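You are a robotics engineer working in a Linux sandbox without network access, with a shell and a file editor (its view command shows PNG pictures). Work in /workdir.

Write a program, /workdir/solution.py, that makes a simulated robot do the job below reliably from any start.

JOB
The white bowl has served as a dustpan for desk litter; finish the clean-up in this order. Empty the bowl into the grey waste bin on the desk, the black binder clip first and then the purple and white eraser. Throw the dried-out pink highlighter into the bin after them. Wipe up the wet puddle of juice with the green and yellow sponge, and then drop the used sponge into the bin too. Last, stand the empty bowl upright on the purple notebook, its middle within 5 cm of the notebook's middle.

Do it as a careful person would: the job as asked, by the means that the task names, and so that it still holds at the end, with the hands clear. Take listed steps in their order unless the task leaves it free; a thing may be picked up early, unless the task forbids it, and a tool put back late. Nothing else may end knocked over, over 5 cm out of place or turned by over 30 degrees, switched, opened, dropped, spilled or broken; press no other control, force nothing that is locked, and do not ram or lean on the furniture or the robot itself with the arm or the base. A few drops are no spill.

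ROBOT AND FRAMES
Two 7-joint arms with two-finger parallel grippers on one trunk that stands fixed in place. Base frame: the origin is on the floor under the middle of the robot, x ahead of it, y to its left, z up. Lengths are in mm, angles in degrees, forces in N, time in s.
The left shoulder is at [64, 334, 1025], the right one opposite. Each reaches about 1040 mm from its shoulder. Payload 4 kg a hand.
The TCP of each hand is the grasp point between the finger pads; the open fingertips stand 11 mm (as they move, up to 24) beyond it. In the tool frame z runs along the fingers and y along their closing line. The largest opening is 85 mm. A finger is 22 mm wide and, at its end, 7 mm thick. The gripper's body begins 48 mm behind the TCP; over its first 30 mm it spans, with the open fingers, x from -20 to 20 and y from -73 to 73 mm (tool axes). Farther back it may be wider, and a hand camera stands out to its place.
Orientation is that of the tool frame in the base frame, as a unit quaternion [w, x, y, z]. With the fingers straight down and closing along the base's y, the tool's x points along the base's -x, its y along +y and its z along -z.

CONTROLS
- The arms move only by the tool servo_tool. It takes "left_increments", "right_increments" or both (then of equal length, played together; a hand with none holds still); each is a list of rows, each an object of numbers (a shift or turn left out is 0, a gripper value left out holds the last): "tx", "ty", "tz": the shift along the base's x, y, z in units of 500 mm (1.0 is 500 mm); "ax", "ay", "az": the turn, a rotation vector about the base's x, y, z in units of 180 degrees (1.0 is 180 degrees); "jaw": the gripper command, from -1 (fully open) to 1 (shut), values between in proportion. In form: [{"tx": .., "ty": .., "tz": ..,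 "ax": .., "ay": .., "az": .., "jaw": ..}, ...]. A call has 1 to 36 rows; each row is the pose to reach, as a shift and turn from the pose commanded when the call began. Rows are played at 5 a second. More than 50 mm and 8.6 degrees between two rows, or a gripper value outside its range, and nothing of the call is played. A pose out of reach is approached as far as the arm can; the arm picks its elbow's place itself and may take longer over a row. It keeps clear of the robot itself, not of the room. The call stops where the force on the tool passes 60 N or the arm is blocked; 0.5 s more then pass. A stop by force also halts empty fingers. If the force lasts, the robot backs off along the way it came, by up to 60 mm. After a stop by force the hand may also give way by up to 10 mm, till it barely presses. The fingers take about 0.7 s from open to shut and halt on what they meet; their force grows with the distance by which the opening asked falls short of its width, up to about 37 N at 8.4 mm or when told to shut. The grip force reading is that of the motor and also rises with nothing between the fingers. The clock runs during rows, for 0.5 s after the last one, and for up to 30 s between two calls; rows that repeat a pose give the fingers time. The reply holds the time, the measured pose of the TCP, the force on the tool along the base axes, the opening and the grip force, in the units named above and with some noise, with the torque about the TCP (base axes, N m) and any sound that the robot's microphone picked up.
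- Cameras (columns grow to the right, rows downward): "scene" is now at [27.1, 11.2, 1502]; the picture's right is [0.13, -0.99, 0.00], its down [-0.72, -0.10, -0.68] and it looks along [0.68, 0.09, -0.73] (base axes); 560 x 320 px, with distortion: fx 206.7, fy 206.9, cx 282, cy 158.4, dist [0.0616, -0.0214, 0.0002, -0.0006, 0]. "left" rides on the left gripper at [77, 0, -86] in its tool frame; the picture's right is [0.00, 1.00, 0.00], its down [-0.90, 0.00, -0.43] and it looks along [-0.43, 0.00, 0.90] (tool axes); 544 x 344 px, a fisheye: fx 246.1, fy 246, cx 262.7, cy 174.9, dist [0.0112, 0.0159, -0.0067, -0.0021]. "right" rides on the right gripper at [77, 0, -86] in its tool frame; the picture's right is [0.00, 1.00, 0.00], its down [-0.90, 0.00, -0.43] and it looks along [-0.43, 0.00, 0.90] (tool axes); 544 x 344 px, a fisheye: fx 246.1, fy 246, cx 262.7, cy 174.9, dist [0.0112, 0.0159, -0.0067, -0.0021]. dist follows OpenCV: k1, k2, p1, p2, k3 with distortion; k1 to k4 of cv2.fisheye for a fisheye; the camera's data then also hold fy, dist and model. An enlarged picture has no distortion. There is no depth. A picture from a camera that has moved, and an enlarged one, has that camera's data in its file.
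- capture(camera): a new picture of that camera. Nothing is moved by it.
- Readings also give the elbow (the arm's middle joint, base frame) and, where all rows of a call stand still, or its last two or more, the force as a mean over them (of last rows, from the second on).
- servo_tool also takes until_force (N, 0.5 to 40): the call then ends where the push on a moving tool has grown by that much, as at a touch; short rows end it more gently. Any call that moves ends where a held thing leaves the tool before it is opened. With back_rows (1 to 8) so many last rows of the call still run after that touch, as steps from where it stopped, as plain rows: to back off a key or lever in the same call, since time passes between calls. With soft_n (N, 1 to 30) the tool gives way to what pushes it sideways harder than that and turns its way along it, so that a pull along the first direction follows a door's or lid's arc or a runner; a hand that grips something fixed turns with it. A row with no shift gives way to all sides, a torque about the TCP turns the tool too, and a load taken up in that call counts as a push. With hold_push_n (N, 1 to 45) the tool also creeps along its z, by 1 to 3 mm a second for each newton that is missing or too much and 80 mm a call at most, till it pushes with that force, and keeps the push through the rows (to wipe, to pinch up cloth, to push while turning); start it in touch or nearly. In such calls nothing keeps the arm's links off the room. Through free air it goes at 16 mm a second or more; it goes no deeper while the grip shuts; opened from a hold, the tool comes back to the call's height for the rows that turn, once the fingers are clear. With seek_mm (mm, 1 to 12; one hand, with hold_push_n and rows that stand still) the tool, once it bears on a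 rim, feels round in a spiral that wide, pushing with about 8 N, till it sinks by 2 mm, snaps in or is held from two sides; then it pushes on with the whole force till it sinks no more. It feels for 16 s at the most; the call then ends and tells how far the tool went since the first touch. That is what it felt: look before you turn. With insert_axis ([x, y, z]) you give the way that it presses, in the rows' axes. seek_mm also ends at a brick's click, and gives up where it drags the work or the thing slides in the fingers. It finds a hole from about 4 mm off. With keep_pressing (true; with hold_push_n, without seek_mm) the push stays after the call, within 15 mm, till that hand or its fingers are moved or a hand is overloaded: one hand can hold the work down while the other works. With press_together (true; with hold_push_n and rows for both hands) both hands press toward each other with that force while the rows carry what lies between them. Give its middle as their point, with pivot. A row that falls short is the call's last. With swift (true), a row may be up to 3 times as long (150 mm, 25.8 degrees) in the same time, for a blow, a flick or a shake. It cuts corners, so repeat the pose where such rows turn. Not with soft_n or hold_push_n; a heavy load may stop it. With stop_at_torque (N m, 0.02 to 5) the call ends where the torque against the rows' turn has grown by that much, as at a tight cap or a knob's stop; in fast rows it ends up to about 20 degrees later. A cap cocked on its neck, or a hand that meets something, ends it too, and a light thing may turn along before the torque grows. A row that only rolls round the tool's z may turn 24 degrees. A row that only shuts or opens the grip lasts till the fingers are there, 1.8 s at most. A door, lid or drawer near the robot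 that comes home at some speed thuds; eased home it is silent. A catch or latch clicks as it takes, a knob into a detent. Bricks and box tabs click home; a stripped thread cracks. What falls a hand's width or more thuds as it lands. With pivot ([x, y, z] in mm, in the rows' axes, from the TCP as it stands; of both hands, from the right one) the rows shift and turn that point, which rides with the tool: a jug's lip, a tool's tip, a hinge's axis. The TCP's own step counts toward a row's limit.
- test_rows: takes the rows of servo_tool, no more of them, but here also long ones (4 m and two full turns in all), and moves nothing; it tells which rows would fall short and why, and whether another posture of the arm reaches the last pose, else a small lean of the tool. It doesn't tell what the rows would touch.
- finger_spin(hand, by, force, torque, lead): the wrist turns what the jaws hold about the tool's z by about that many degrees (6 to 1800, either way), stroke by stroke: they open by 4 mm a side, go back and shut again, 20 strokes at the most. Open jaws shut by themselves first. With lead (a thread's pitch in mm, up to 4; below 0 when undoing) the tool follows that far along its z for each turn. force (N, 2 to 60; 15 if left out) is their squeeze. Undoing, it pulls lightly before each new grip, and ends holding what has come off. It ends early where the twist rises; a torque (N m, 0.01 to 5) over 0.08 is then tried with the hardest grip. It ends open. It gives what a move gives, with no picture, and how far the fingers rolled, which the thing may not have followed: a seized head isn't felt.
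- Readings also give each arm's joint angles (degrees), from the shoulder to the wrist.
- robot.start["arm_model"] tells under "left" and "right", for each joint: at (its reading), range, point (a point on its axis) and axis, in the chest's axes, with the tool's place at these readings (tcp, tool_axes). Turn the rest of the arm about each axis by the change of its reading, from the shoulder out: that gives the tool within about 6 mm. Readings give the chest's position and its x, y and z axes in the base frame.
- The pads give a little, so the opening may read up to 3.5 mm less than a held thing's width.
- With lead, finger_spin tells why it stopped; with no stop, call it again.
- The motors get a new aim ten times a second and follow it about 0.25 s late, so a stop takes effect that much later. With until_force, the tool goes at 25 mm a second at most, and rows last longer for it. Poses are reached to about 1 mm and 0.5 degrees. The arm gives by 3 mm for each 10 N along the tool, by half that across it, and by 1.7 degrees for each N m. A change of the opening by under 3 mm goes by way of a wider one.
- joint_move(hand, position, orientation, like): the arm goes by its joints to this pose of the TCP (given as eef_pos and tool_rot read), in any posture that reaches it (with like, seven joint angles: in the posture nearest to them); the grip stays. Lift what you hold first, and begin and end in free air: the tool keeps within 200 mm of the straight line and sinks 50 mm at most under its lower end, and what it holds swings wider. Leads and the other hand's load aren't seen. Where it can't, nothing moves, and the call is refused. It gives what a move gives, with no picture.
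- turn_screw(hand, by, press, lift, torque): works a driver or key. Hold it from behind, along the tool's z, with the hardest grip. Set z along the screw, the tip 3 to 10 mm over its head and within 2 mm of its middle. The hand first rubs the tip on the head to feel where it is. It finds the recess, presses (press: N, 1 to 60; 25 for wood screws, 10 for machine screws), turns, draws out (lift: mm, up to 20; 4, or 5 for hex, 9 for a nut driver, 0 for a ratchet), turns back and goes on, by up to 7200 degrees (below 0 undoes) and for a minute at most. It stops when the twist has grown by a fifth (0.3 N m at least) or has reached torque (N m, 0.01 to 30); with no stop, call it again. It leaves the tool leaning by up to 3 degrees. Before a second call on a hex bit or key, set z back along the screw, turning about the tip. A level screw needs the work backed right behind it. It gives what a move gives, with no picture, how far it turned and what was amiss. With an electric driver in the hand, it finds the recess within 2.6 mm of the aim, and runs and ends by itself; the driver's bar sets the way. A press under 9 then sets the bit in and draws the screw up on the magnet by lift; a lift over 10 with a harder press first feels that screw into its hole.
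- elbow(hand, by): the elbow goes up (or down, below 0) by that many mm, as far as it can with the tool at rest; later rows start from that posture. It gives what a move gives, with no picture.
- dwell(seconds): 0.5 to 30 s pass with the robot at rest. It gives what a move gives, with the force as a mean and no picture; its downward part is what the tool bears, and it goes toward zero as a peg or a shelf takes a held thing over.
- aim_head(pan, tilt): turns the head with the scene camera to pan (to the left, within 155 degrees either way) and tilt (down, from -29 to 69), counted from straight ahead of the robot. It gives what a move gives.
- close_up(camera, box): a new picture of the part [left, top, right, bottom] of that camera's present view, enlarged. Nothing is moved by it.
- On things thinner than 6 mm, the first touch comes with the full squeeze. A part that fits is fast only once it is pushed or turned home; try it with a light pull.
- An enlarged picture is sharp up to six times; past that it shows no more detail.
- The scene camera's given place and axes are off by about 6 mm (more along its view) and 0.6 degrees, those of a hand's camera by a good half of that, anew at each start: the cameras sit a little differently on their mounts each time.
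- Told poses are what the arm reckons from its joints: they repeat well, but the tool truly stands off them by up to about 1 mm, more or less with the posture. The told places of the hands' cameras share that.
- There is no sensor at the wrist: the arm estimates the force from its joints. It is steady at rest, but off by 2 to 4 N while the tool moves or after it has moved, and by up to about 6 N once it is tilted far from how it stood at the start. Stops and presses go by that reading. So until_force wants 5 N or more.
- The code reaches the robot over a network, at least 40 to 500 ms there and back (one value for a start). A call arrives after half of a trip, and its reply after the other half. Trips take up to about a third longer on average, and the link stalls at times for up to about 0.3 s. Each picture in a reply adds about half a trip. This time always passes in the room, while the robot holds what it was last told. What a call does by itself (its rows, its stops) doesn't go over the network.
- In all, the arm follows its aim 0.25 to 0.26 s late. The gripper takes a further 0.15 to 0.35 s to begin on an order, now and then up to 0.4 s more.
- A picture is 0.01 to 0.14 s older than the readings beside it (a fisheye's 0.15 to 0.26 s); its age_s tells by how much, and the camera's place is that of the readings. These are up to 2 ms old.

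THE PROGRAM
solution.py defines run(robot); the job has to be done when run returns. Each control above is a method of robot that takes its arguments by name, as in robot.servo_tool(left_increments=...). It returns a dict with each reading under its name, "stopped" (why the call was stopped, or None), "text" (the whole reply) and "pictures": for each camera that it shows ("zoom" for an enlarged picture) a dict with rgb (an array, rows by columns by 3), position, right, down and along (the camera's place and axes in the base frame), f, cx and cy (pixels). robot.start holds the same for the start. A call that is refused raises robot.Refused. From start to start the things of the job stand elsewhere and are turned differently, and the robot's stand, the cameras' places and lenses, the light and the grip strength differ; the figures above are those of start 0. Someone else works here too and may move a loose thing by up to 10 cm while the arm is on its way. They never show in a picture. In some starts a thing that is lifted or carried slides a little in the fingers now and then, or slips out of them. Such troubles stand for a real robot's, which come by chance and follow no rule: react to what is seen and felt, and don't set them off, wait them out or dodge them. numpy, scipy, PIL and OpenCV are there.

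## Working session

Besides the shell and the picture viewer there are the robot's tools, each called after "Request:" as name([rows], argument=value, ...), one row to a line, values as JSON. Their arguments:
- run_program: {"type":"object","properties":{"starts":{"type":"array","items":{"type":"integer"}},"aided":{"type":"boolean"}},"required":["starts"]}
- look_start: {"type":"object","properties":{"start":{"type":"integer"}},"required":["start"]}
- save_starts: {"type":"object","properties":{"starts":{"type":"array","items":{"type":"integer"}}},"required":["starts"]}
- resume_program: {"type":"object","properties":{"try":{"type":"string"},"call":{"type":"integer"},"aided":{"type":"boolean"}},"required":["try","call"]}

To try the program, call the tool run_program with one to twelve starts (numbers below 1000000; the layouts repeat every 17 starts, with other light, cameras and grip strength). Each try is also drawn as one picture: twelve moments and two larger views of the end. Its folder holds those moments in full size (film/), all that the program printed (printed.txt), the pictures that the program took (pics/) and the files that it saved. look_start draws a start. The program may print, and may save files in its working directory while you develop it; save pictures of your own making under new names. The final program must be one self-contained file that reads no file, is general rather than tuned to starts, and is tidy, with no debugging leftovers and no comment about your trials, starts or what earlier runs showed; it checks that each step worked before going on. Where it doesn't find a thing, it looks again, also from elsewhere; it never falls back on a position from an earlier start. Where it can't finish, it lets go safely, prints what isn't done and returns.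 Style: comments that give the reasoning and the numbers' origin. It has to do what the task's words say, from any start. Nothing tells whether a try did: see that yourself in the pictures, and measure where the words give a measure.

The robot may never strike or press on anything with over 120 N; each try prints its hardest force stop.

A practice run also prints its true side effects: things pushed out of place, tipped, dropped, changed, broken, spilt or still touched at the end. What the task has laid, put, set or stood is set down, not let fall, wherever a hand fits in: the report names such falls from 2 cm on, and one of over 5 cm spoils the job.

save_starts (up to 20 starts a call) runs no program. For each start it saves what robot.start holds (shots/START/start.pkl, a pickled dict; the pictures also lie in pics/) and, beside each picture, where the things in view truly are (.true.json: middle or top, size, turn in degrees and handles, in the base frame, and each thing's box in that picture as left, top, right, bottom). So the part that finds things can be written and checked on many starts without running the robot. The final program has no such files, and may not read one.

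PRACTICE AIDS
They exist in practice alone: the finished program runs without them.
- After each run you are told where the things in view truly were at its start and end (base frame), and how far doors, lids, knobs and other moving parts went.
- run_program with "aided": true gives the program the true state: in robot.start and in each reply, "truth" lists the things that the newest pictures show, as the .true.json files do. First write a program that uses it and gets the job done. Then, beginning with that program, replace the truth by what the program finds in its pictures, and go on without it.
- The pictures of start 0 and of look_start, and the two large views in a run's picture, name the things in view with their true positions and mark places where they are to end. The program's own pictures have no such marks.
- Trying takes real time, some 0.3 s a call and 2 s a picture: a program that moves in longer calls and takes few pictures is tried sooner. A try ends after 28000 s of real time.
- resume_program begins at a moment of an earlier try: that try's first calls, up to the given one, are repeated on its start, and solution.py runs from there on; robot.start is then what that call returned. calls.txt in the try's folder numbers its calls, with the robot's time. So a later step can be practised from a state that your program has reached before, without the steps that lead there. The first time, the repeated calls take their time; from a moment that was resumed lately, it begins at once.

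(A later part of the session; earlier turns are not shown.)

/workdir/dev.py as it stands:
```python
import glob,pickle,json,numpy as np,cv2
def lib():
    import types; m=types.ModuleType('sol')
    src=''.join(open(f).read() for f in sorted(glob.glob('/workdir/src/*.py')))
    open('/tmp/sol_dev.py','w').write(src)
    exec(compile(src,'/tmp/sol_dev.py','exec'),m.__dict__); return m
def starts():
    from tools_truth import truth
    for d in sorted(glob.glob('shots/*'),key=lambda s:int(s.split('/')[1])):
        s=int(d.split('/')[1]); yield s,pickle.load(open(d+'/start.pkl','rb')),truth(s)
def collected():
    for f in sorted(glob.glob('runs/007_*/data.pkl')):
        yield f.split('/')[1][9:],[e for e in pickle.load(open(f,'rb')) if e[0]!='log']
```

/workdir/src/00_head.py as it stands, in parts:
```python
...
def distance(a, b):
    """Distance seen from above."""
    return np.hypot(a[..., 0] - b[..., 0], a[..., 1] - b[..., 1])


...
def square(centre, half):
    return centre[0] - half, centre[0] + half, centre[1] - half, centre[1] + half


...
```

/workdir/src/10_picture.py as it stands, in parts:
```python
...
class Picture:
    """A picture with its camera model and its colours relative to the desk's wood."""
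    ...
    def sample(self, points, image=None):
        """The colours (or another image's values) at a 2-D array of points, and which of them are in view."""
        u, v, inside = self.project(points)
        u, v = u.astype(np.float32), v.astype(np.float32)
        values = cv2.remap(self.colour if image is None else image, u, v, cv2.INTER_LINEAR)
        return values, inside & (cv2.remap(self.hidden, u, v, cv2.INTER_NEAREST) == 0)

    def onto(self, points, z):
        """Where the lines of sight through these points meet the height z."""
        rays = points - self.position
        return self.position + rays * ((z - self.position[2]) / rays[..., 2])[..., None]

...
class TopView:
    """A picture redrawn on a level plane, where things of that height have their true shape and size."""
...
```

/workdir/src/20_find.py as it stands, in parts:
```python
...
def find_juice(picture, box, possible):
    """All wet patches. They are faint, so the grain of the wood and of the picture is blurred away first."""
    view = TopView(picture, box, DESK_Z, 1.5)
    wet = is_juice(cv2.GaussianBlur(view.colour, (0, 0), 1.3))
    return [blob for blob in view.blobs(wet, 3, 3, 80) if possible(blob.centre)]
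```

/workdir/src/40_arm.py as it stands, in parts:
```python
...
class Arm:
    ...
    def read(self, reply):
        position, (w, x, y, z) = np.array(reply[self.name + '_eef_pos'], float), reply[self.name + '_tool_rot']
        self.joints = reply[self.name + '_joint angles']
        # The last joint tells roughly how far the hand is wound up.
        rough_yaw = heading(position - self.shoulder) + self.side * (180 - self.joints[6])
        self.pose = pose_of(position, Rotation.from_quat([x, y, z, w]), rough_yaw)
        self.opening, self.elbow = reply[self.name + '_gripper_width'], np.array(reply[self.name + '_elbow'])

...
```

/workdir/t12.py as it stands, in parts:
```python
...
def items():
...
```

Request:
run_program(starts=[397,398,399,400,401,402,403,404,405,406,407,408])

```text
start 397: the program ran to its end; ended at 383 s after 152 calls; force stops 0; side effects: none; picture: runs/038_start397/film.png
truly, at the start (base frame, mm): binder clip middle [596.0, -149.0, 766.0], turned 26.0 degrees; waste bin middle [537.0, 136.0, 885.0], turned 78.0 degrees; eraser middle [595.0, -136.0, 770.0], turned 25.0 degrees; highlighter middle [454.0, -185.0, 758.0], turned -91.0 degrees; sponge middle [485.0, -526.0, 766.0]; cereal bowl middle [600.0, -146.0, 784.0], turned -64.0 degrees; notebook middle [581.0, 415.0, 756.0], turned -163.0 degrees
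truly, at the end (base frame, mm): binder clip middle [604.0, 144.0, 762.0], turned -77.0 degrees; waste bin middle [537.0, 136.0, 885.0], turned 78.0 degrees; cereal bowl middle [580.0, 403.0, 797.0], turned -168.0 degrees; notebook middle [581.0, 415.0, 756.0], turned -163.0 degrees
truly, parts that move: tape recorder lid turns from 0 (shut) to 100 (open) degrees: -0 at the start, -0 to -0 on the way, -0 at the end; platter turns from 0 (shut) to 360 (open) degrees: -0 at the start, -0 to -0 on the way, -0 at the end; tape stop key slides from 0 (shut) to 2 (open) mm: -0 at the start, -0 to -0 on the way, -0 at the end; tape rewind key slides from 0 (shut) to 2 (open) mm: -0 at the start, -0 to -0 on the way, -0 at the end; speed switch slides from 0 (shut) to 30 (open) mm: 0 at the start, 0 to 0 on the way, 0 at the end; tape play key slides from 0 (shut) to 2 (open) mm: -0 at the start, -0 to -0 on the way, -0 at the end; tape record key slides from 0 (shut) to 2 (open) mm: -0 at the start, -0 to -0 on the way, -0 at the end; record player start key slides from 0 (shut) to 2 (open) mm: -0 at the start, -0 to -0 on the way, -0 at the end
Done: find the bin and the bowl
Done: put the binder clip into the bin
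Done: put the eraser into the bin
Trying again: the highlighter is not in the hand
Trying again: the bowl was in the way
Done: throw the highlighter into the bin
Done: wipe up the juice
Done: drop the sponge into the bin
Done: stand the bowl on the notebook

start 398: the program ran to its end; ended at 277 s after 139 calls; force stops 0; side effects: none; picture: runs/038_start398/film.png
truly, at the start (base frame, mm): binder clip middle [506.0, -141.0, 766.0], turned 59.0 degrees; waste bin middle [525.0, 100.0, 885.0], turned -90.0 degrees; eraser middle [498.0, -130.0, 770.0], turned 58.0 degrees; highlighter middle [640.0, -130.0, 758.0], turned -90.0 degrees; sponge middle [611.0, -496.0, 766.0]; cereal bowl middle [508.0, -136.0, 784.0], turned -31.0 degrees; notebook middle [564.0, 368.0, 756.0], turned 5.0 degrees
truly, at the end (base frame, mm): binder clip middle [562.0, 75.0, 770.0], turned 35.0 degrees; waste bin middle [525.0, 100.0, 885.0], turned -90.0 degrees; cereal bowl middle [562.0, 358.0, 797.0], turned -153.0 degrees; notebook middle [564.0, 368.0, 756.0], turned 5.0 degrees; left tempo fader middle [452.0, -808.0, 791.0], slid to 18.0 (shut 0.0, open 36.0); left play key middle [435.0, -832.0, 787.0], slid to -0.0 (shut 0.0, open 2.0)
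truly, parts that move: tape recorder lid turns from 0 (shut) to 100 (open) degrees: -0 at the start, -0 to -0 on the way, -0 at the end; tape stop key slides from 0 (shut) to 2 (open) mm: -0 at the start, -0 to -0 on the way, -0 at the end; tape rewind key slides from 0 (shut) to 2 (open) mm: -0 at the start, -0 to -0 on the way, -0 at the end; tape play key slides from 0 (shut) to 2 (open) mm: -0 at the start, -0 to -0 on the way, -0 at the end; speed switch slides from 0 (shut) to 30 (open) mm: 0 at the start, 0 to 0 on the way, 0 at the end; tape record key slides from 0 (shut) to 2 (open) mm: -0 at the start, -0 to -0 on the way, -0 at the end; platter turns from 0 (shut) to 360 (open) degrees: -0 at the start, -0 to -0 on the way, -0 at the end; record player start key slides from 0 (shut) to 2 (open) mm: -0 at the start, -0 to -0 on the way, -0 at the end
Done: find the bin and the bowl
Done: put the binder clip into the bin
Done: put the eraser into the bin
Done: throw the highlighter into the bin
Done: wipe up the juice
Done: drop the sponge into the bin
Done: stand the bowl on the notebook

start 399: the program ran to its end; ended at 250 s after 126 calls; force stops 0; side effects: none; picture: runs/038_start399/film.png
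truly, at the start (base frame, mm): binder clip middle [464.0, -175.0, 766.0], turned 177.0 degrees; waste bin middle [480.0, 91.0, 885.0], turned 82.0 degrees; eraser middle [459.0, -187.0, 770.0], turned 176.0 degrees; highlighter middle [623.0, -183.0, 758.0], turned -73.0 degrees; sponge middle [453.0, -423.0, 766.0]; cereal bowl middle [459.0, -175.0, 784.0], turned 87.0 degrees; notebook middle [600.0, 489.0, 756.0], turned -112.0 degrees
truly, at the end (base frame, mm): binder clip middle [532.0, 90.0, 762.0], turned 59.0 degrees; waste bin middle [480.0, 91.0, 885.0], turned 82.0 degrees; cereal bowl middle [593.0, 485.0, 797.0], turned 163.0 degrees; notebook middle [600.0, 489.0, 756.0], turned -112.0 degrees; left tempo fader middle [452.0, -808.0, 791.0], slid to 18.0 (shut 0.0, open 36.0); left play key middle [435.0, -832.0, 787.0], slid to -0.0 (shut 0.0, open 2.0)
truly, parts that move: tape stop key slides from 0 (shut) to 2 (open) mm: -0 at the start, -0 to -0 on the way, -0 at the end; tape rewind key slides from 0 (shut) to 2 (open) mm: -0 at the start, -0 to -0 on the way, -0 at the end; speed switch slides from 0 (shut) to 30 (open) mm: 0 at the start, 0 to 0 on the way, 0 at the end; tape play key slides from 0 (shut) to 2 (open) mm: -0 at the start, -0 to -0 on the way, -0 at the end; tape record key slides from 0 (shut) to 2 (open) mm: -0 at the start, -0 to -0 on the way, -0 at the end; tape recorder lid turns from 0 (shut) to 100 (open) degrees: -0 at the start, -0 to -0 on the way, -0 at the end; record player start key slides from 0 (shut) to 2 (open) mm: -0 at the start, -0 to -0 on the way, -0 at the end; platter turns from 0 (shut) to 360 (open) degrees: -0 at the start, -0 to -0 on the way, -0 at the end
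Done: find the bin and the bowl
Done: put the binder clip into the bin
Done: put the eraser into the bin
Done: throw the highlighter into the bin
Done: wipe up the juice
Done: drop the sponge into the bin
Done: stand the bowl on the notebook

start 400: the program ran to its end; ended at 269 s after 137 calls; force stops 0; side effects: none; picture: runs/038_start400/film.png
truly, at the start (base frame, mm): binder clip middle [530.0, -70.0, 766.0], turned 83.0 degrees; waste bin middle [496.0, 183.0, 885.0], turned -80.0 degrees; eraser middle [518.0, -64.0, 770.0], turned 82.0 degrees; highlighter middle [640.0, -80.0, 758.0], turned -90.0 degrees; sponge middle [442.0, -219.0, 766.0]; cereal bowl middle [530.0, -65.0, 784.0], turned -7.0 degrees; notebook middle [470.0, 455.0, 756.0], turned 4.0 degrees
truly, at the end (base frame, mm): binder clip middle [468.0, 137.0, 762.0], turned 160.0 degrees; waste bin middle [496.0, 183.0, 885.0], turned -80.0 degrees; cereal bowl middle [453.0, 440.0, 797.0], turned -162.0 degrees; notebook middle [470.0, 455.0, 756.0], turned 4.0 degrees; left tempo fader middle [452.0, -758.0, 791.0], slid to 18.0 (shut 0.0, open 36.0); left play key middle [435.0, -782.0, 787.0], slid to -0.0 (shut 0.0, open 2.0); left pad mode key middle [453.0, -780.0, 787.0], slid to -0.0 (shut 0.0, open 2.0); left cue key middle [434.0, -808.0, 787.0], slid to -0.0 (shut 0.0, open 2.0); left deck first pad middle [469.0, -780.0, 787.0], slid to -0.0 (shut 0.0, open 2.0); left deck second pad middle [468.0, -799.0, 787.0], slid to -0.0 (shut 0.0, open 2.0); left beat key middle [434.0, -834.0, 787.0], slid to -0.0 (shut 0.0, open 2.0); left deck third pad middle [468.0, -819.0, 787.0], slid to -0.0 (shut 0.0, open 2.0)
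truly, parts that move: tape stop key slides from 0 (shut) to 2 (open) mm: -0 at the start, -0 to -0 on the way, -0 at the end; tape recorder lid turns from 0 (shut) to 100 (open) degrees: -0 at the start, -0 to -0 on the way, -0 at the end; tape rewind key slides from 0 (shut) to 2 (open) mm: -0 at the start, -0 to -0 on the way, -0 at the end; tape play key slides from 0 (shut) to 2 (open) mm: -0 at the start, -0 to -0 on the way, -0 at the end; tape record key slides from 0 (shut) to 2 (open) mm: -0 at the start, -0 to -0 on the way, -0 at the end; speed switch slides from 0 (shut) to 30 (open) mm: 0 at the start, 0 to 0 on the way, 0 at the end; top desk drawers desk drawer slides from 0 (shut) to 385 (open) mm: 0 at the start, 0 to 0 on the way, 0 at the end; platter turns from 0 (shut) to 360 (open) degrees: -0 at the start, -0 to -0 on the way, -0 at the end
Done: find the bin and the bowl
Done: put the binder clip into the bin
Done: put the eraser into the bin
Done: throw the highlighter into the bin
Done: wipe up the juice
Done: drop the sponge into the bin
Done: stand the bowl on the notebook

start 401: the program ran to its end; ended at 305 s after 145 calls; force stops 0; side effects: none; picture: runs/038_start401/film.png
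truly, at the start (base frame, mm): binder clip middle [543.0, -155.0, 766.0], turned -81.0 degrees; waste bin middle [525.0, 126.0, 885.0], turned -95.0 degrees; eraser middle [556.0, -158.0, 770.0], turned -82.0 degrees; highlighter middle [690.0, -130.0, 758.0], turned -90.0 degrees; sponge middle [528.0, -465.0, 766.0]; cereal bowl middle [544.0, -160.0, 784.0], turned -171.0 degrees; notebook middle [574.0, 396.0, 756.0], turned 73.0 degrees
truly, at the end (base frame, mm): binder clip middle [538.0, 154.0, 762.0], turned -22.0 degrees; waste bin middle [525.0, 126.0, 885.0], turned -95.0 degrees; cereal bowl middle [570.0, 394.0, 797.0], turned 82.0 degrees; notebook middle [574.0, 396.0, 756.0], turned 73.0 degrees
truly, parts that move: tape stop key slides from 0 (shut) to 2 (open) mm: -0 at the start, -0 to -0 on the way, -0 at the end; tape rewind key slides from 0 (shut) to 2 (open) mm: -0 at the start, -0 to -0 on the way, -0 at the end; tape play key slides from 0 (shut) to 2 (open) mm: -0 at the start, -0 to -0 on the way, -0 at the end; speed switch slides from 0 (shut) to 30 (open) mm: 0 at the start, 0 to 0 on the way, 0 at the end; tape record key slides from 0 (shut) to 2 (open) mm: -0 at the start, -0 to -0 on the way, -0 at the end; platter turns from 0 (shut) to 360 (open) degrees: -0 at the start, -0 to -0 on the way, -0 at the end; tape recorder lid turns from 0 (shut) to 100 (open) degrees: -0 at the start, -0 to -0 on the way, -0 at the end; record player start key slides from 0 (shut) to 2 (open) mm: -0 at the start, -0 to -0 on the way, -0 at the end
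Done: find the bin and the bowl
Done: put the binder clip into the bin
Done: put the eraser into the bin
Trying again: the highlighter is not in the hand
Done: throw the highlighter into the bin
Done: wipe up the juice
Done: drop the sponge into the bin
Done: stand the bowl on the notebook

start 402: the program ran to its end; ended at 324 s after 135 calls; force stops 0; side effects: none; picture: runs/038_start402/film.png
truly, at the start (base frame, mm): binder clip middle [520.0, -121.0, 766.0], turned 0.0 degrees; waste bin middle [525.0, 150.0, 885.0], turned -90.0 degrees; eraser middle [525.0, -108.0, 770.0], turned -1.0 degrees; highlighter middle [570.0, -11.0, 758.0], turned -13.0 degrees; sponge middle [462.0, -305.0, 766.0]; cereal bowl middle [525.0, -120.0, 784.0], turned -90.0 degrees; notebook middle [636.0, 517.0, 756.0], turned 13.0 degrees
truly, at the end (base frame, mm): binder clip middle [588.0, 164.0, 762.0], turned -176.0 degrees; waste bin middle [525.0, 150.0, 885.0], turned -90.0 degrees; sponge middle [534.0, 211.0, 792.0]; cereal bowl middle [633.0, 517.0, 797.0], turned -16.0 degrees; notebook middle [636.0, 517.0, 756.0], turned 13.0 degrees; left tempo fader middle [452.0, -758.0, 791.0], slid to 18.0 (shut 0.0, open 36.0); left play key middle [435.0, -782.0, 787.0], slid to -0.0 (shut 0.0, open 2.0); left pad mode key middle [453.0, -780.0, 787.0], slid to -0.0 (shut 0.0, open 2.0); left cue key middle [434.0, -808.0, 787.0], slid to -0.0 (shut 0.0, open 2.0); left deck first pad middle [469.0, -780.0, 787.0], slid to -0.0 (shut 0.0, open 2.0); left deck second pad middle [468.0, -799.0, 787.0], slid to -0.0 (shut 0.0, open 2.0); left beat key middle [434.0, -834.0, 787.0], slid to -0.0 (shut 0.0, open 2.0); left deck third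 pad middle [468.0, -819.0, 787.0], slid to -0.0 (shut 0.0, open 2.0)
truly, parts that move: platter turns from 0 (shut) to 360 (open) degrees: -0 at the start, -0 to -0 on the way, -0 at the end; tape stop key slides from 0 (shut) to 2 (open) mm: -0 at the start, -0 to -0 on the way, -0 at the end; tape rewind key slides from 0 (shut) to 2 (open) mm: -0 at the start, -0 to -0 on the way, -0 at the end; tape play key slides from 0 (shut) to 2 (open) mm: -0 at the start, -0 to -0 on the way, -0 at the end; tape record key slides from 0 (shut) to 2 (open) mm: -0 at the start, -0 to -0 on the way, -0 at the end; tape recorder lid turns from 0 (shut) to 100 (open) degrees: -0 at the start, -0 to -0 on the way, -0 at the end; speed switch slides from 0 (shut) to 30 (open) mm: 0 at the start, 0 to 0 on the way, 0 at the end; record player start key slides from 0 (shut) to 2 (open) mm: -0 at the start, -0 to -0 on the way, -0 at the end
Done: find the bin and the bowl
Done: put the binder clip into the bin
Done: put the eraser into the bin
Done: throw the highlighter into the bin
Done: wipe up the juice
Done: drop the sponge into the bin
Done: stand the bowl on the notebook

start 403: the program ran to its end; ended at 252 s after 127 calls; force stops 0; side effects: none; picture: runs/038_start403/film.png
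truly, at the start (base frame, mm): binder clip middle [517.0, -188.0, 766.0], turned -83.0 degrees; waste bin middle [487.0, 81.0, 885.0], turned -103.0 degrees; eraser middle [530.0, -191.0, 770.0], turned -84.0 degrees; highlighter middle [640.0, -180.0, 758.0], turned -90.0 degrees; sponge middle [469.0, -438.0, 766.0]; cereal bowl middle [518.0, -193.0, 784.0], turned -173.0 degrees; notebook middle [607.0, 408.0, 756.0], turned -161.0 degrees
truly, at the end (base frame, mm): binder clip middle [524.0, 100.0, 762.0], turned 165.0 degrees; waste bin middle [487.0, 81.0, 885.0], turned -103.0 degrees; cereal bowl middle [601.0, 403.0, 797.0], turned -81.0 degrees; notebook middle [607.0, 408.0, 756.0], turned -161.0 degrees
truly, parts that move: tape stop key slides from 0 (shut) to 2 (open) mm: -0 at the start, -0 to -0 on the way, -0 at the end; tape recorder lid turns from 0 (shut) to 100 (open) degrees: -0 at the start, -0 to -0 on the way, -0 at the end; tape rewind key slides from 0 (shut) to 2 (open) mm: -0 at the start, -0 to -0 on the way, -0 at the end; tape play key slides from 0 (shut) to 2 (open) mm: -0 at the start, -0 to -0 on the way, -0 at the end; tape record key slides from 0 (shut) to 2 (open) mm: -0 at the start, -0 to -0 on the way, -0 at the end; speed switch slides from 0 (shut) to 30 (open) mm: 0 at the start, 0 to 0 on the way, 0 at the end; platter turns from 0 (shut) to 360 (open) degrees: -0 at the start, -0 to -0 on the way, -0 at the end; record player start key slides from 0 (shut) to 2 (open) mm: -0 at the start, -0 to -0 on the way, -0 at the end
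Done: find the bin and the bowl
Done: put the binder clip into the bin
Done: put the eraser into the bin
Done: throw the highlighter into the bin
Done: wipe up the juice
Done: drop the sponge into the bin
Done: stand the bowl on the notebook

start 404: the program ran to its end; ended at 306 s after 139 calls; force stops 0; side effects: none; picture: runs/038_start404/film.png
truly, at the start (base frame, mm): binder clip middle [570.0, -171.0, 766.0], turned 0.0 degrees; waste bin middle [537.0, 154.0, 885.0], turned -178.0 degrees; eraser middle [575.0, -158.0, 770.0], turned -1.0 degrees; highlighter middle [531.0, -61.0, 758.0], turned -169.0 degrees; sponge middle [517.0, -511.0, 766.0]; cereal bowl middle [575.0, -170.0, 784.0], turned -90.0 degrees; notebook middle [590.0, 475.0, 756.0], turned -130.0 degrees
truly, at the end (base frame, mm): binder clip middle [587.0, 193.0, 762.0], turned 132.0 degrees; waste bin middle [537.0, 154.0, 885.0], turned -178.0 degrees; cereal bowl middle [582.0, 474.0, 797.0], turned 15.0 degrees; notebook middle [590.0, 475.0, 756.0], turned -130.0 degrees
truly, parts that move: tape stop key slides from 0 (shut) to 2 (open) mm: -0 at the start, -0 to -0 on the way, -0 at the end; platter turns from 0 (shut) to 360 (open) degrees: -0 at the start, -0 to -0 on the way, -0 at the end; tape rewind key slides from 0 (shut) to 2 (open) mm: -0 at the start, -0 to -0 on the way, -0 at the end; tape play key slides from 0 (shut) to 2 (open) mm: -0 at the start, -0 to -0 on the way, -0 at the end; speed switch slides from 0 (shut) to 30 (open) mm: 0 at the start, 0 to 0 on the way, 0 at the end; tape record key slides from 0 (shut) to 2 (open) mm: -0 at the start, -0 to -0 on the way, -0 at the end; tape recorder lid turns from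 0 (shut) to 100 (open) degrees: -0 at the start, -0 to -0 on the way, -0 at the end; record player start key slides from 0 (shut) to 2 (open) mm: -0 at the start, -0 to -0 on the way, -0 at the end
Done: find the bin and the bowl
Done: put the binder clip into the bin
Done: put the eraser into the bin
Done: throw the highlighter into the bin
Done: wipe up the juice
Done: drop the sponge into the bin
Done: stand the bowl on the notebook

start 405: the program ran to its end; ended at 269 s after 136 calls; force stops 0; side effects: none; picture: runs/038_start405/film.png
truly, at the start (base frame, mm): binder clip middle [523.0, -136.0, 766.0], turned -55.0 degrees; waste bin middle [575.0, 100.0, 885.0], turned -90.0 degrees; eraser middle [536.0, -133.0, 770.0], turned -56.0 degrees; highlighter middle [690.0, -130.0, 758.0], turned -90.0 degrees; sponge middle [478.0, -567.0, 766.0]; cereal bowl middle [526.0, -140.0, 784.0], turned -145.0 degrees; notebook middle [636.0, 465.0, 756.0], turned -173.0 degrees
truly, at the end (base frame, mm): binder clip middle [620.0, 148.0, 756.0], turned 137.0 degrees; waste bin middle [575.0, 100.0, 885.0], turned -90.0 degrees; cereal bowl middle [633.0, 460.0, 797.0], turned 109.0 degrees; notebook middle [636.0, 465.0, 756.0], turned -173.0 degrees
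truly, parts that move: tape stop key slides from 0 (shut) to 2 (open) mm: -0 at the start, -0 to -0 on the way, -0 at the end; tape rewind key slides from 0 (shut) to 2 (open) mm: -0 at the start, -0 to -0 on the way, -0 at the end; tape play key slides from 0 (shut) to 2 (open) mm: -0 at the start, -0 to -0 on the way, -0 at the end; speed switch slides from 0 (shut) to 30 (open) mm: 0 at the start, 0 to 0 on the way, 0 at the end; tape record key slides from 0 (shut) to 2 (open) mm: -0 at the start, -0 to -0 on the way, -0 at the end; tape recorder lid turns from 0 (shut) to 100 (open) degrees: -0 at the start, -0 to -0 on the way, -0 at the end; platter turns from 0 (shut) to 360 (open) degrees: -0 at the start, -0 to -0 on the way, -0 at the end; record player start key slides from 0 (shut) to 2 (open) mm: -0 at the start, -0 to -0 on the way, -0 at the end
Done: find the bin and the bowl
Done: put the binder clip into the bin
Done: put the eraser into the bin
Done: throw the highlighter into the bin
Done: wipe up the juice
Done: drop the sponge into the bin
Done: stand the bowl on the notebook

start 406: the program ran to its end; ended at 263 s after 129 calls; force stops 0; side effects: none; picture: runs/038_start406/film.png
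truly, at the start (base frame, mm): binder clip middle [526.0, -125.0, 766.0], turned 1.0 degrees; waste bin middle [489.0, 120.0, 885.0], turned 102.0 degrees; eraser middle [531.0, -112.0, 770.0], turned 0.0 degrees; highlighter middle [640.0, -130.0, 758.0], turned -90.0 degrees; sponge middle [542.0, -540.0, 766.0]; cereal bowl middle [531.0, -124.0, 784.0], turned -89.0 degrees; notebook middle [549.0, 450.0, 756.0], turned -161.0 degrees
truly, at the end (base frame, mm): binder clip middle [434.0, 75.0, 756.0], turned 23.0 degrees; waste bin middle [489.0, 120.0, 885.0], turned 102.0 degrees; cereal bowl middle [543.0, 431.0, 797.0], turned 1.0 degrees; notebook middle [549.0, 450.0, 756.0], turned -161.0 degrees; left tempo fader middle [452.0, -808.0, 791.0], slid to 18.0 (shut 0.0, open 36.0); left play key middle [435.0, -832.0, 787.0], slid to -0.0 (shut 0.0, open 2.0)
truly, parts that move: tape recorder lid turns from 0 (shut) to 100 (open) degrees: -0 at the start, -0 to -0 on the way, -0 at the end; tape stop key slides from 0 (shut) to 2 (open) mm: -0 at the start, -0 to -0 on the way, -0 at the end; tape rewind key slides from 0 (shut) to 2 (open) mm: -0 at the start, -0 to -0 on the way, -0 at the end; tape play key slides from 0 (shut) to 2 (open) mm: -0 at the start, -0 to -0 on the way, -0 at the end; tape record key slides from 0 (shut) to 2 (open) mm: -0 at the start, -0 to -0 on the way, -0 at the end; speed switch slides from 0 (shut) to 30 (open) mm: 0 at the start, 0 to 0 on the way, 0 at the end; platter turns from 0 (shut) to 360 (open) degrees: -0 at the start, -0 to -0 on the way, -0 at the end; record player start key slides from 0 (shut) to 2 (open) mm: -0 at the start, -0 to -0 on the way, -0 at the end
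Done: find the bin and the bowl
Done: put the binder clip into the bin
Done: put the eraser into the bin
Done: throw the highlighter into the bin
Done: wipe up the juice
Done: drop the sponge into the bin
Done: stand the bowl on the notebook

start 407: the program ran to its end; ended at 264 s after 134 calls; force stops 0; side effects: none; picture: runs/038_start407/film.png
truly, at the start (base frame, mm): binder clip middle [559.0, -141.0, 766.0], turned -173.0 degrees; waste bin middle [540.0, 149.0, 885.0], turned 94.0 degrees; eraser middle [556.0, -154.0, 770.0], turned -174.0 degrees; highlighter middle [647.0, -29.0, 758.0], turned 175.0 degrees; sponge middle [556.0, -554.0, 766.0]; cereal bowl middle [554.0, -142.0, 784.0], turned 97.0 degrees; notebook middle [529.0, 426.0, 756.0], turned -12.0 degrees
truly, at the end (base frame, mm): binder clip middle [579.0, 107.0, 779.0], turned -80.0 degrees; waste bin middle [540.0, 149.0, 885.0], turned 94.0 degrees; cereal bowl middle [524.0, 417.0, 797.0], turned -38.0 degrees; notebook middle [529.0, 426.0, 756.0], turned -12.0 degrees
truly, parts that move: tape stop key slides from 0 (shut) to 2 (open) mm: -0 at the start, -0 to -0 on the way, -0 at the end; tape rewind key slides from 0 (shut) to 2 (open) mm: -0 at the start, -0 to -0 on the way, -0 at the end; tape play key slides from 0 (shut) to 2 (open) mm: -0 at the start, -0 to -0 on the way, -0 at the end; tape record key slides from 0 (shut) to 2 (open) mm: -0 at the start, -0 to -0 on the way, -0 at the end; speed switch slides from 0 (shut) to 30 (open) mm: 0 at the start, 0 to 0 on the way, 0 at the end; tape recorder lid turns from 0 (shut) to 100 (open) degrees: -0 at the start, -0 to -0 on the way, -0 at the end; platter turns from 0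 (shut) to 360 (open) degrees: -0 at the start, -0 to -0 on the way, -0 at the end; record player start key slides from 0 (shut) to 2 (open) mm: -0 at the start, -0 to -0 on the way, -0 at the end
Done: find the bin and the bowl
Done: put the binder clip into the bin
Done: put the eraser into the bin
Done: throw the highlighter into the bin
Done: wipe up the juice
Done: drop the sponge into the bin
Done: stand the bowl on the notebook

start 408: the program ran to its end; ended at 303 s after 136 calls; force stops 0; side effects: none; picture: runs/038_start408/film.png
truly, at the start (base frame, mm): binder clip middle [495.0, -123.0, 766.0], turned -102.0 degrees; waste bin middle [525.0, 100.0, 885.0], turned -90.0 degrees; eraser middle [506.0, -130.0, 770.0], turned -103.0 degrees; highlighter middle [640.0, -130.0, 758.0], turned -90.0 degrees; sponge middle [476.0, -508.0, 766.0]; cereal bowl middle [494.0, -128.0, 784.0], turned 168.0 degrees; notebook middle [550.0, 412.0, 756.0], turned 160.0 degrees
truly, at the end (base frame, mm): binder clip middle [578.0, 114.0, 779.0], turned -158.0 degrees; waste bin middle [525.0, 100.0, 885.0], turned -90.0 degrees; cereal bowl middle [542.0, 400.0, 797.0], turned 33.0 degrees; notebook middle [550.0, 412.0, 756.0], turned 160.0 degrees; left tempo fader middle [452.0, -808.0, 791.0], slid to 18.0 (shut 0.0, open 36.0); left play key middle [435.0, -832.0, 787.0], slid to -0.0 (shut 0.0, open 2.0)
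truly, parts that move: tape rewind key slides from 0 (shut) to 2 (open) mm: -0 at the start, -0 to -0 on the way, -0 at the end; tape play key slides from 0 (shut) to 2 (open) mm: -0 at the start, -0 to -0 on the way, -0 at the end; tape stop key slides from 0 (shut) to 2 (open) mm: -0 at the start, -0 to -0 on the way, -0 at the end; speed switch slides from 0 (shut) to 30 (open) mm: 0 at the start, 0 to 0 on the way, 0 at the end; tape recorder lid turns from 0 (shut) to 100 (open) degrees: -0 at the start, -0 to -0 on the way, -0 at the end; tape record key slides from 0 (shut) to 2 (open) mm: -0 at the start, -0 to -0 on the way, -0 at the end; platter turns from 0 (shut) to 360 (open) degrees: -0 at the start, -0 to -0 on the way, -0 at the end; top desk drawers desk drawer slides from 0 (shut) to 385 (open) mm: 0 at the start, 0 to 0 on the way, 0 at the end
Done: find the bin and the bowl
Done: put the binder clip into the bin
Done: put the eraser into the bin
Done: throw the highlighter into the bin
Done: wipe up the juice
Done: drop the sponge into the bin
Done: stand the bowl on the notebook
```

```bash
cd /workdir; md5sum solution.py runs/038_start397/solution.py; ls runs/038_start397/ runs/038_start397/film; ls runs/038_start397/pics | grep -v json | tr '\n' ' '; tail -n 45 runs/038_start398/calls.txt | cut -c1-120
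```

```text
355828d3ecefec3d6d0a0df2500b211c  solution.py
355828d3ecefec3d6d0a0df2500b211c  runs/038_start397/solution.py
runs/038_start397/:
calls.txt
film
film.png
pics
printed.txt
solution.py

runs/038_start397/film:
00_0s.png
01_24s.png
02_54s.png
03_75s.png
04_100s.png
05_135s.png
06_171s.png
07_225s.png
08_256s.png
09_302s.png
10_354s.png
11_383s.png
000_left.png 000_right.png 000_scene.png 002_left.png 005_right.png 009_right.png 012_right.png 014_right.png 019_right.png 020_scene.png 024_right.png 027_scene.png 028_right.png 037_right.png 038_scene.png 041_scene.png 042_right.png 050_right.png 051_zoom.png 054_scene.png 055_right.png 060_scene.png 062_scene.png 063_right.png 071_right.png 073_scene.png 074_right.png 080_right.png 084_left.png 086_scene.png 087_left.png 092_scene.png 093_left.png 100_scene.png 102_right.png 104_scene.png 105_right.png 110_scene.png 112_scene.png 113_right.png 120_right.png 122_scene.png 123_right.png 126_right.png 128_right.png 131_right.png 132_scene.png 143_right.png 145_right.png 146_scene.png 152_right.png 155_right.png 156_scene.png 158_right.png 159_scene.png 160_right.png 167_right.png 168_scene.png 171_scene.png 176_left.png 95 182.9 s capture
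96 187.1 s servo_tool
97 189.9 s servo_tool
98 191.1 s servo_tool
99 192.3 s servo_tool
100 194.1 s servo_tool
101 194.2 s capture
102 197.9 s servo_tool
103 198.0 s capture
104 198.2 s capture
105 202.6 s servo_tool
106 202.7 s capture
107 202.8 s capture
108 203.1 s capture
109 211.2 s servo_tool
110 212.6 s servo_tool
111 214.5 s servo_tool
112 217.1 s servo_tool
113 218.7 s servo_tool
114 218.8 s capture
115 223.2 s servo_tool
116 226.7 s servo_tool
117 226.8 s capture
118 229.7 s servo_tool
119 229.8 s capture
120 230.0 s capture
121 235.4 s servo_tool
122 237.2 s servo_tool
123 238.8 s servo_tool
124 238.9 s capture
125 239.1 s capture
126 243.8 s servo_tool
127 248.4 s servo_tool
128 253.0 s servo_tool
129 253.8 s servo_tool
130 255.5 s elbow
131 255.6 s capture
132 260.3 s servo_tool
133 262.1 s servo_tool
134 264.5 s servo_tool
135 267.6 s servo_tool
136 267.6 s capture
137 269.0 s servo_tool
138 273.6 s servo_tool
139 277.4 s servo_tool
```

View /workdir/runs/038_start397/film.png

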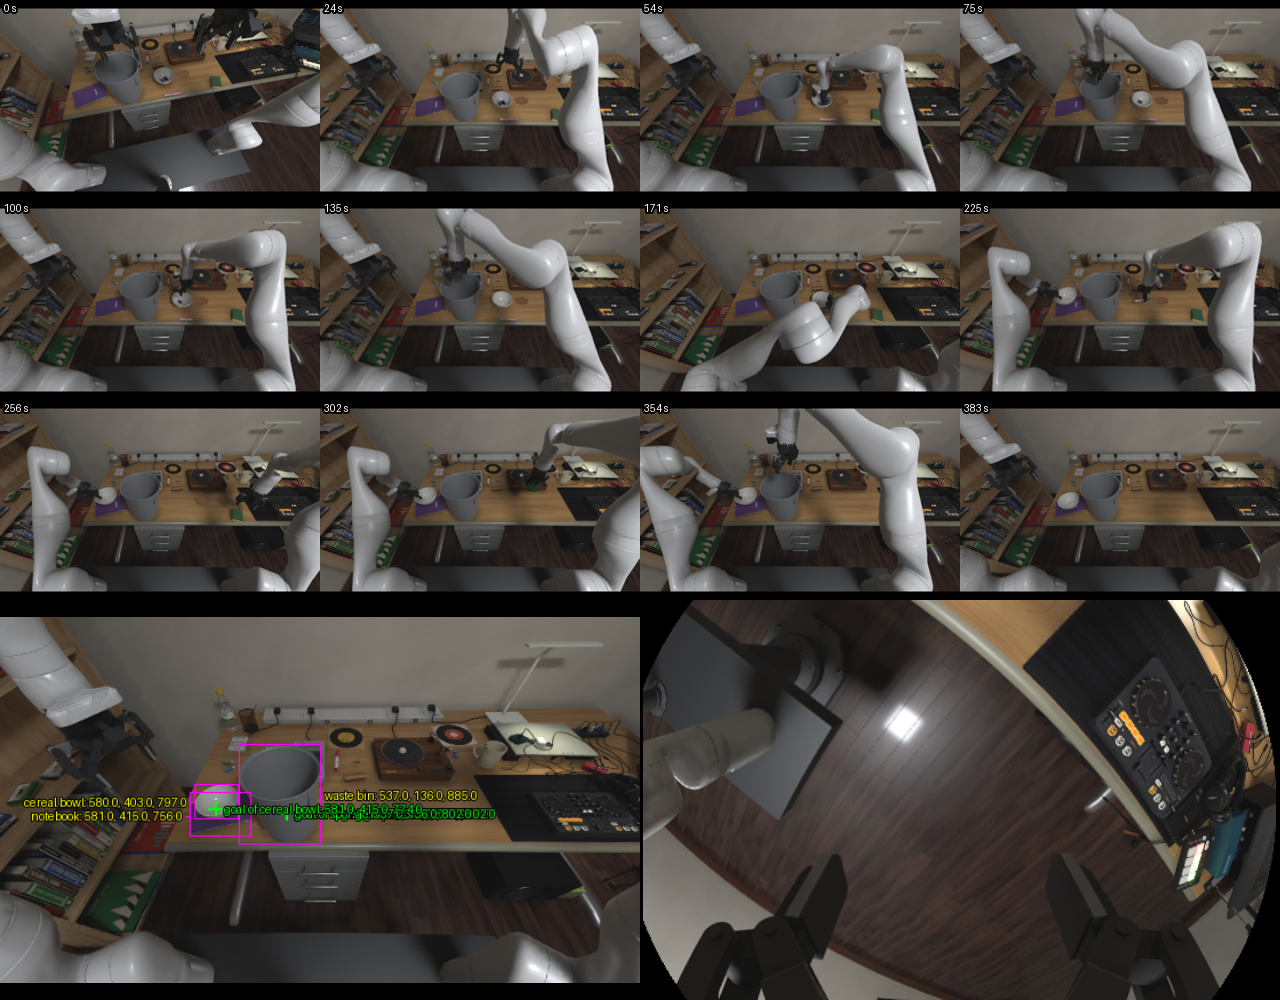

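```bash
cd /workdir; cat > t35.py <<'EOF'
# for each try: the last look into the bin, the desk before, and the desk after the wipe (top views)
import glob,json,sys,cv2,numpy as np
from dev import lib
m=lib()
def load(f):
    d=json.load(open(f[:-4]+'.json')); d={k:(np.array(v) if isinstance(v,list) else v) for k,v in d.items()}
    d['rgb']=cv2.imread(f)[:,:,::-1].copy(); return d
tiles=[]
for d in sorted(glob.glob(sys.argv[1])):
    R=sorted(glob.glob(d+'/pics/*_right.png'))
    im=cv2.imread(R[-1]); c=im[75:215,193:333].astype(float); c=np.clip(c*255/np.percentile(c,99.7),0,255).astype(np.uint8)
    a=cv2.resize(c,(220,220),interpolation=cv2.INTER_CUBIC); cv2.putText(a,d[-3:],(3,14),0,.5,(0,255,255))
    after=m.Picture(load(R[-3]))
    before=[m.Picture(load(f)) for f in R[1:6]]
    P=[p for b in before for p in m.find_juice(b,m.WORK_AREA,lambda s:True) if 1000<p.area]
    # the patch nearest to the line of sight of the later picture
    look=after.onto(after.position+after.axes[:,2],m.DESK_Z)
    mid=min(P,key=lambda p:m.distance(p.centre,look)).centre if P else look[:2]
    def top(p):
        v=m.TopView(p,m.square(mid,110),m.DESK_Z,1.0); rgb,seen=p.sample(v.points,p.data['rgb'])
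        return (rgb*seen[...,None])[::-1,::-1,::-1].astype(np.uint8), seen[70:150,70:150].mean()
    b=max((top(p) for p in before),key=lambda t:t[1])[0]
    tiles.append(np.hstack([a,b[:220,:220],top(after)[0][:220,:220]]))
while len(tiles)%2: tiles.append(tiles[0]*0)
cv2.imwrite('view/a.png',np.vstack([np.hstack(tiles[i:i+2]) for i in range(0,len(tiles),2)]))
EOF
python3 t35.py 'runs/038_*'
```

```text
(no output)
```

View /workdir/view/a.png

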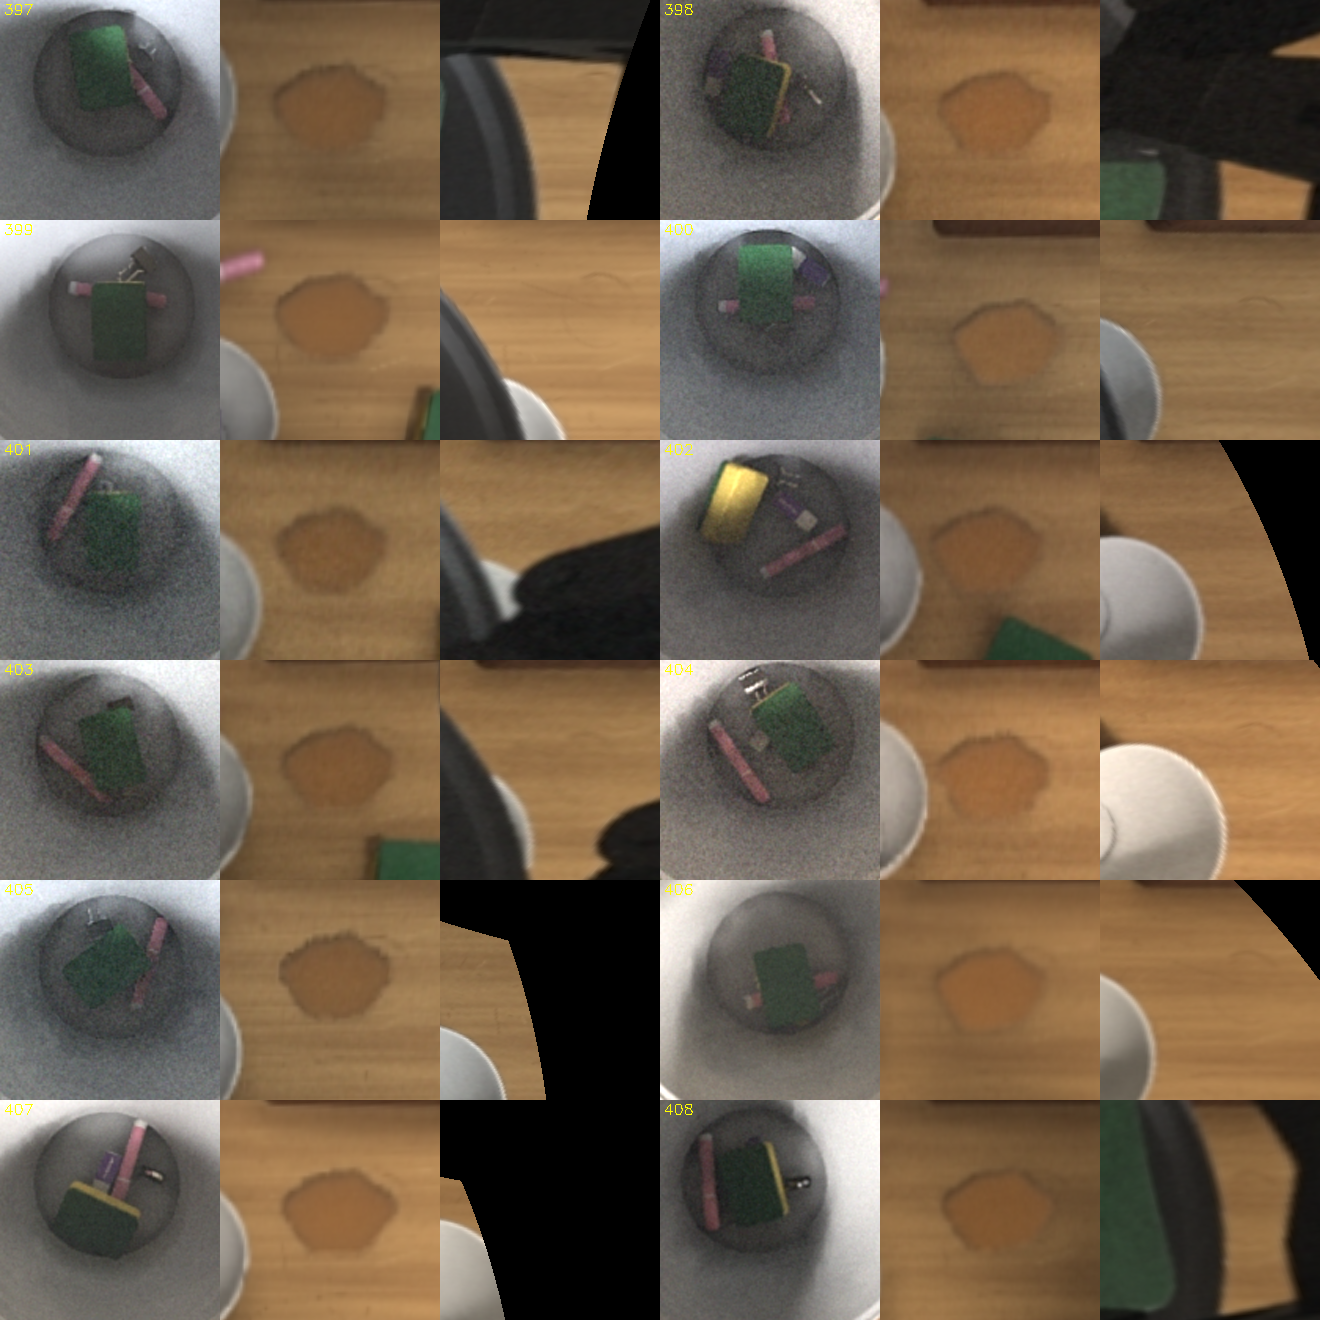

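```bash
cd /workdir; python3 - <<'EOF'
s=open('t35.py').read()
s=s.replace("after=m.Picture(load(R[-3]))","after=m.Picture(load(R[-4]))")
s=s.replace("im=cv2.imread(R[-1]);","Z=glob.glob(d+'/pics/*_zoom.png')[0]; L=[f for f in R if f.split('/')[-1]>Z.split('/')[-1] and load(f)['position'][2]>1240]\n    im=cv2.imread(L[0]);")
open('t36.py','w').write(s)
EOF
python3 t36.py 'runs/038_*'
```

```text
(no output)
```

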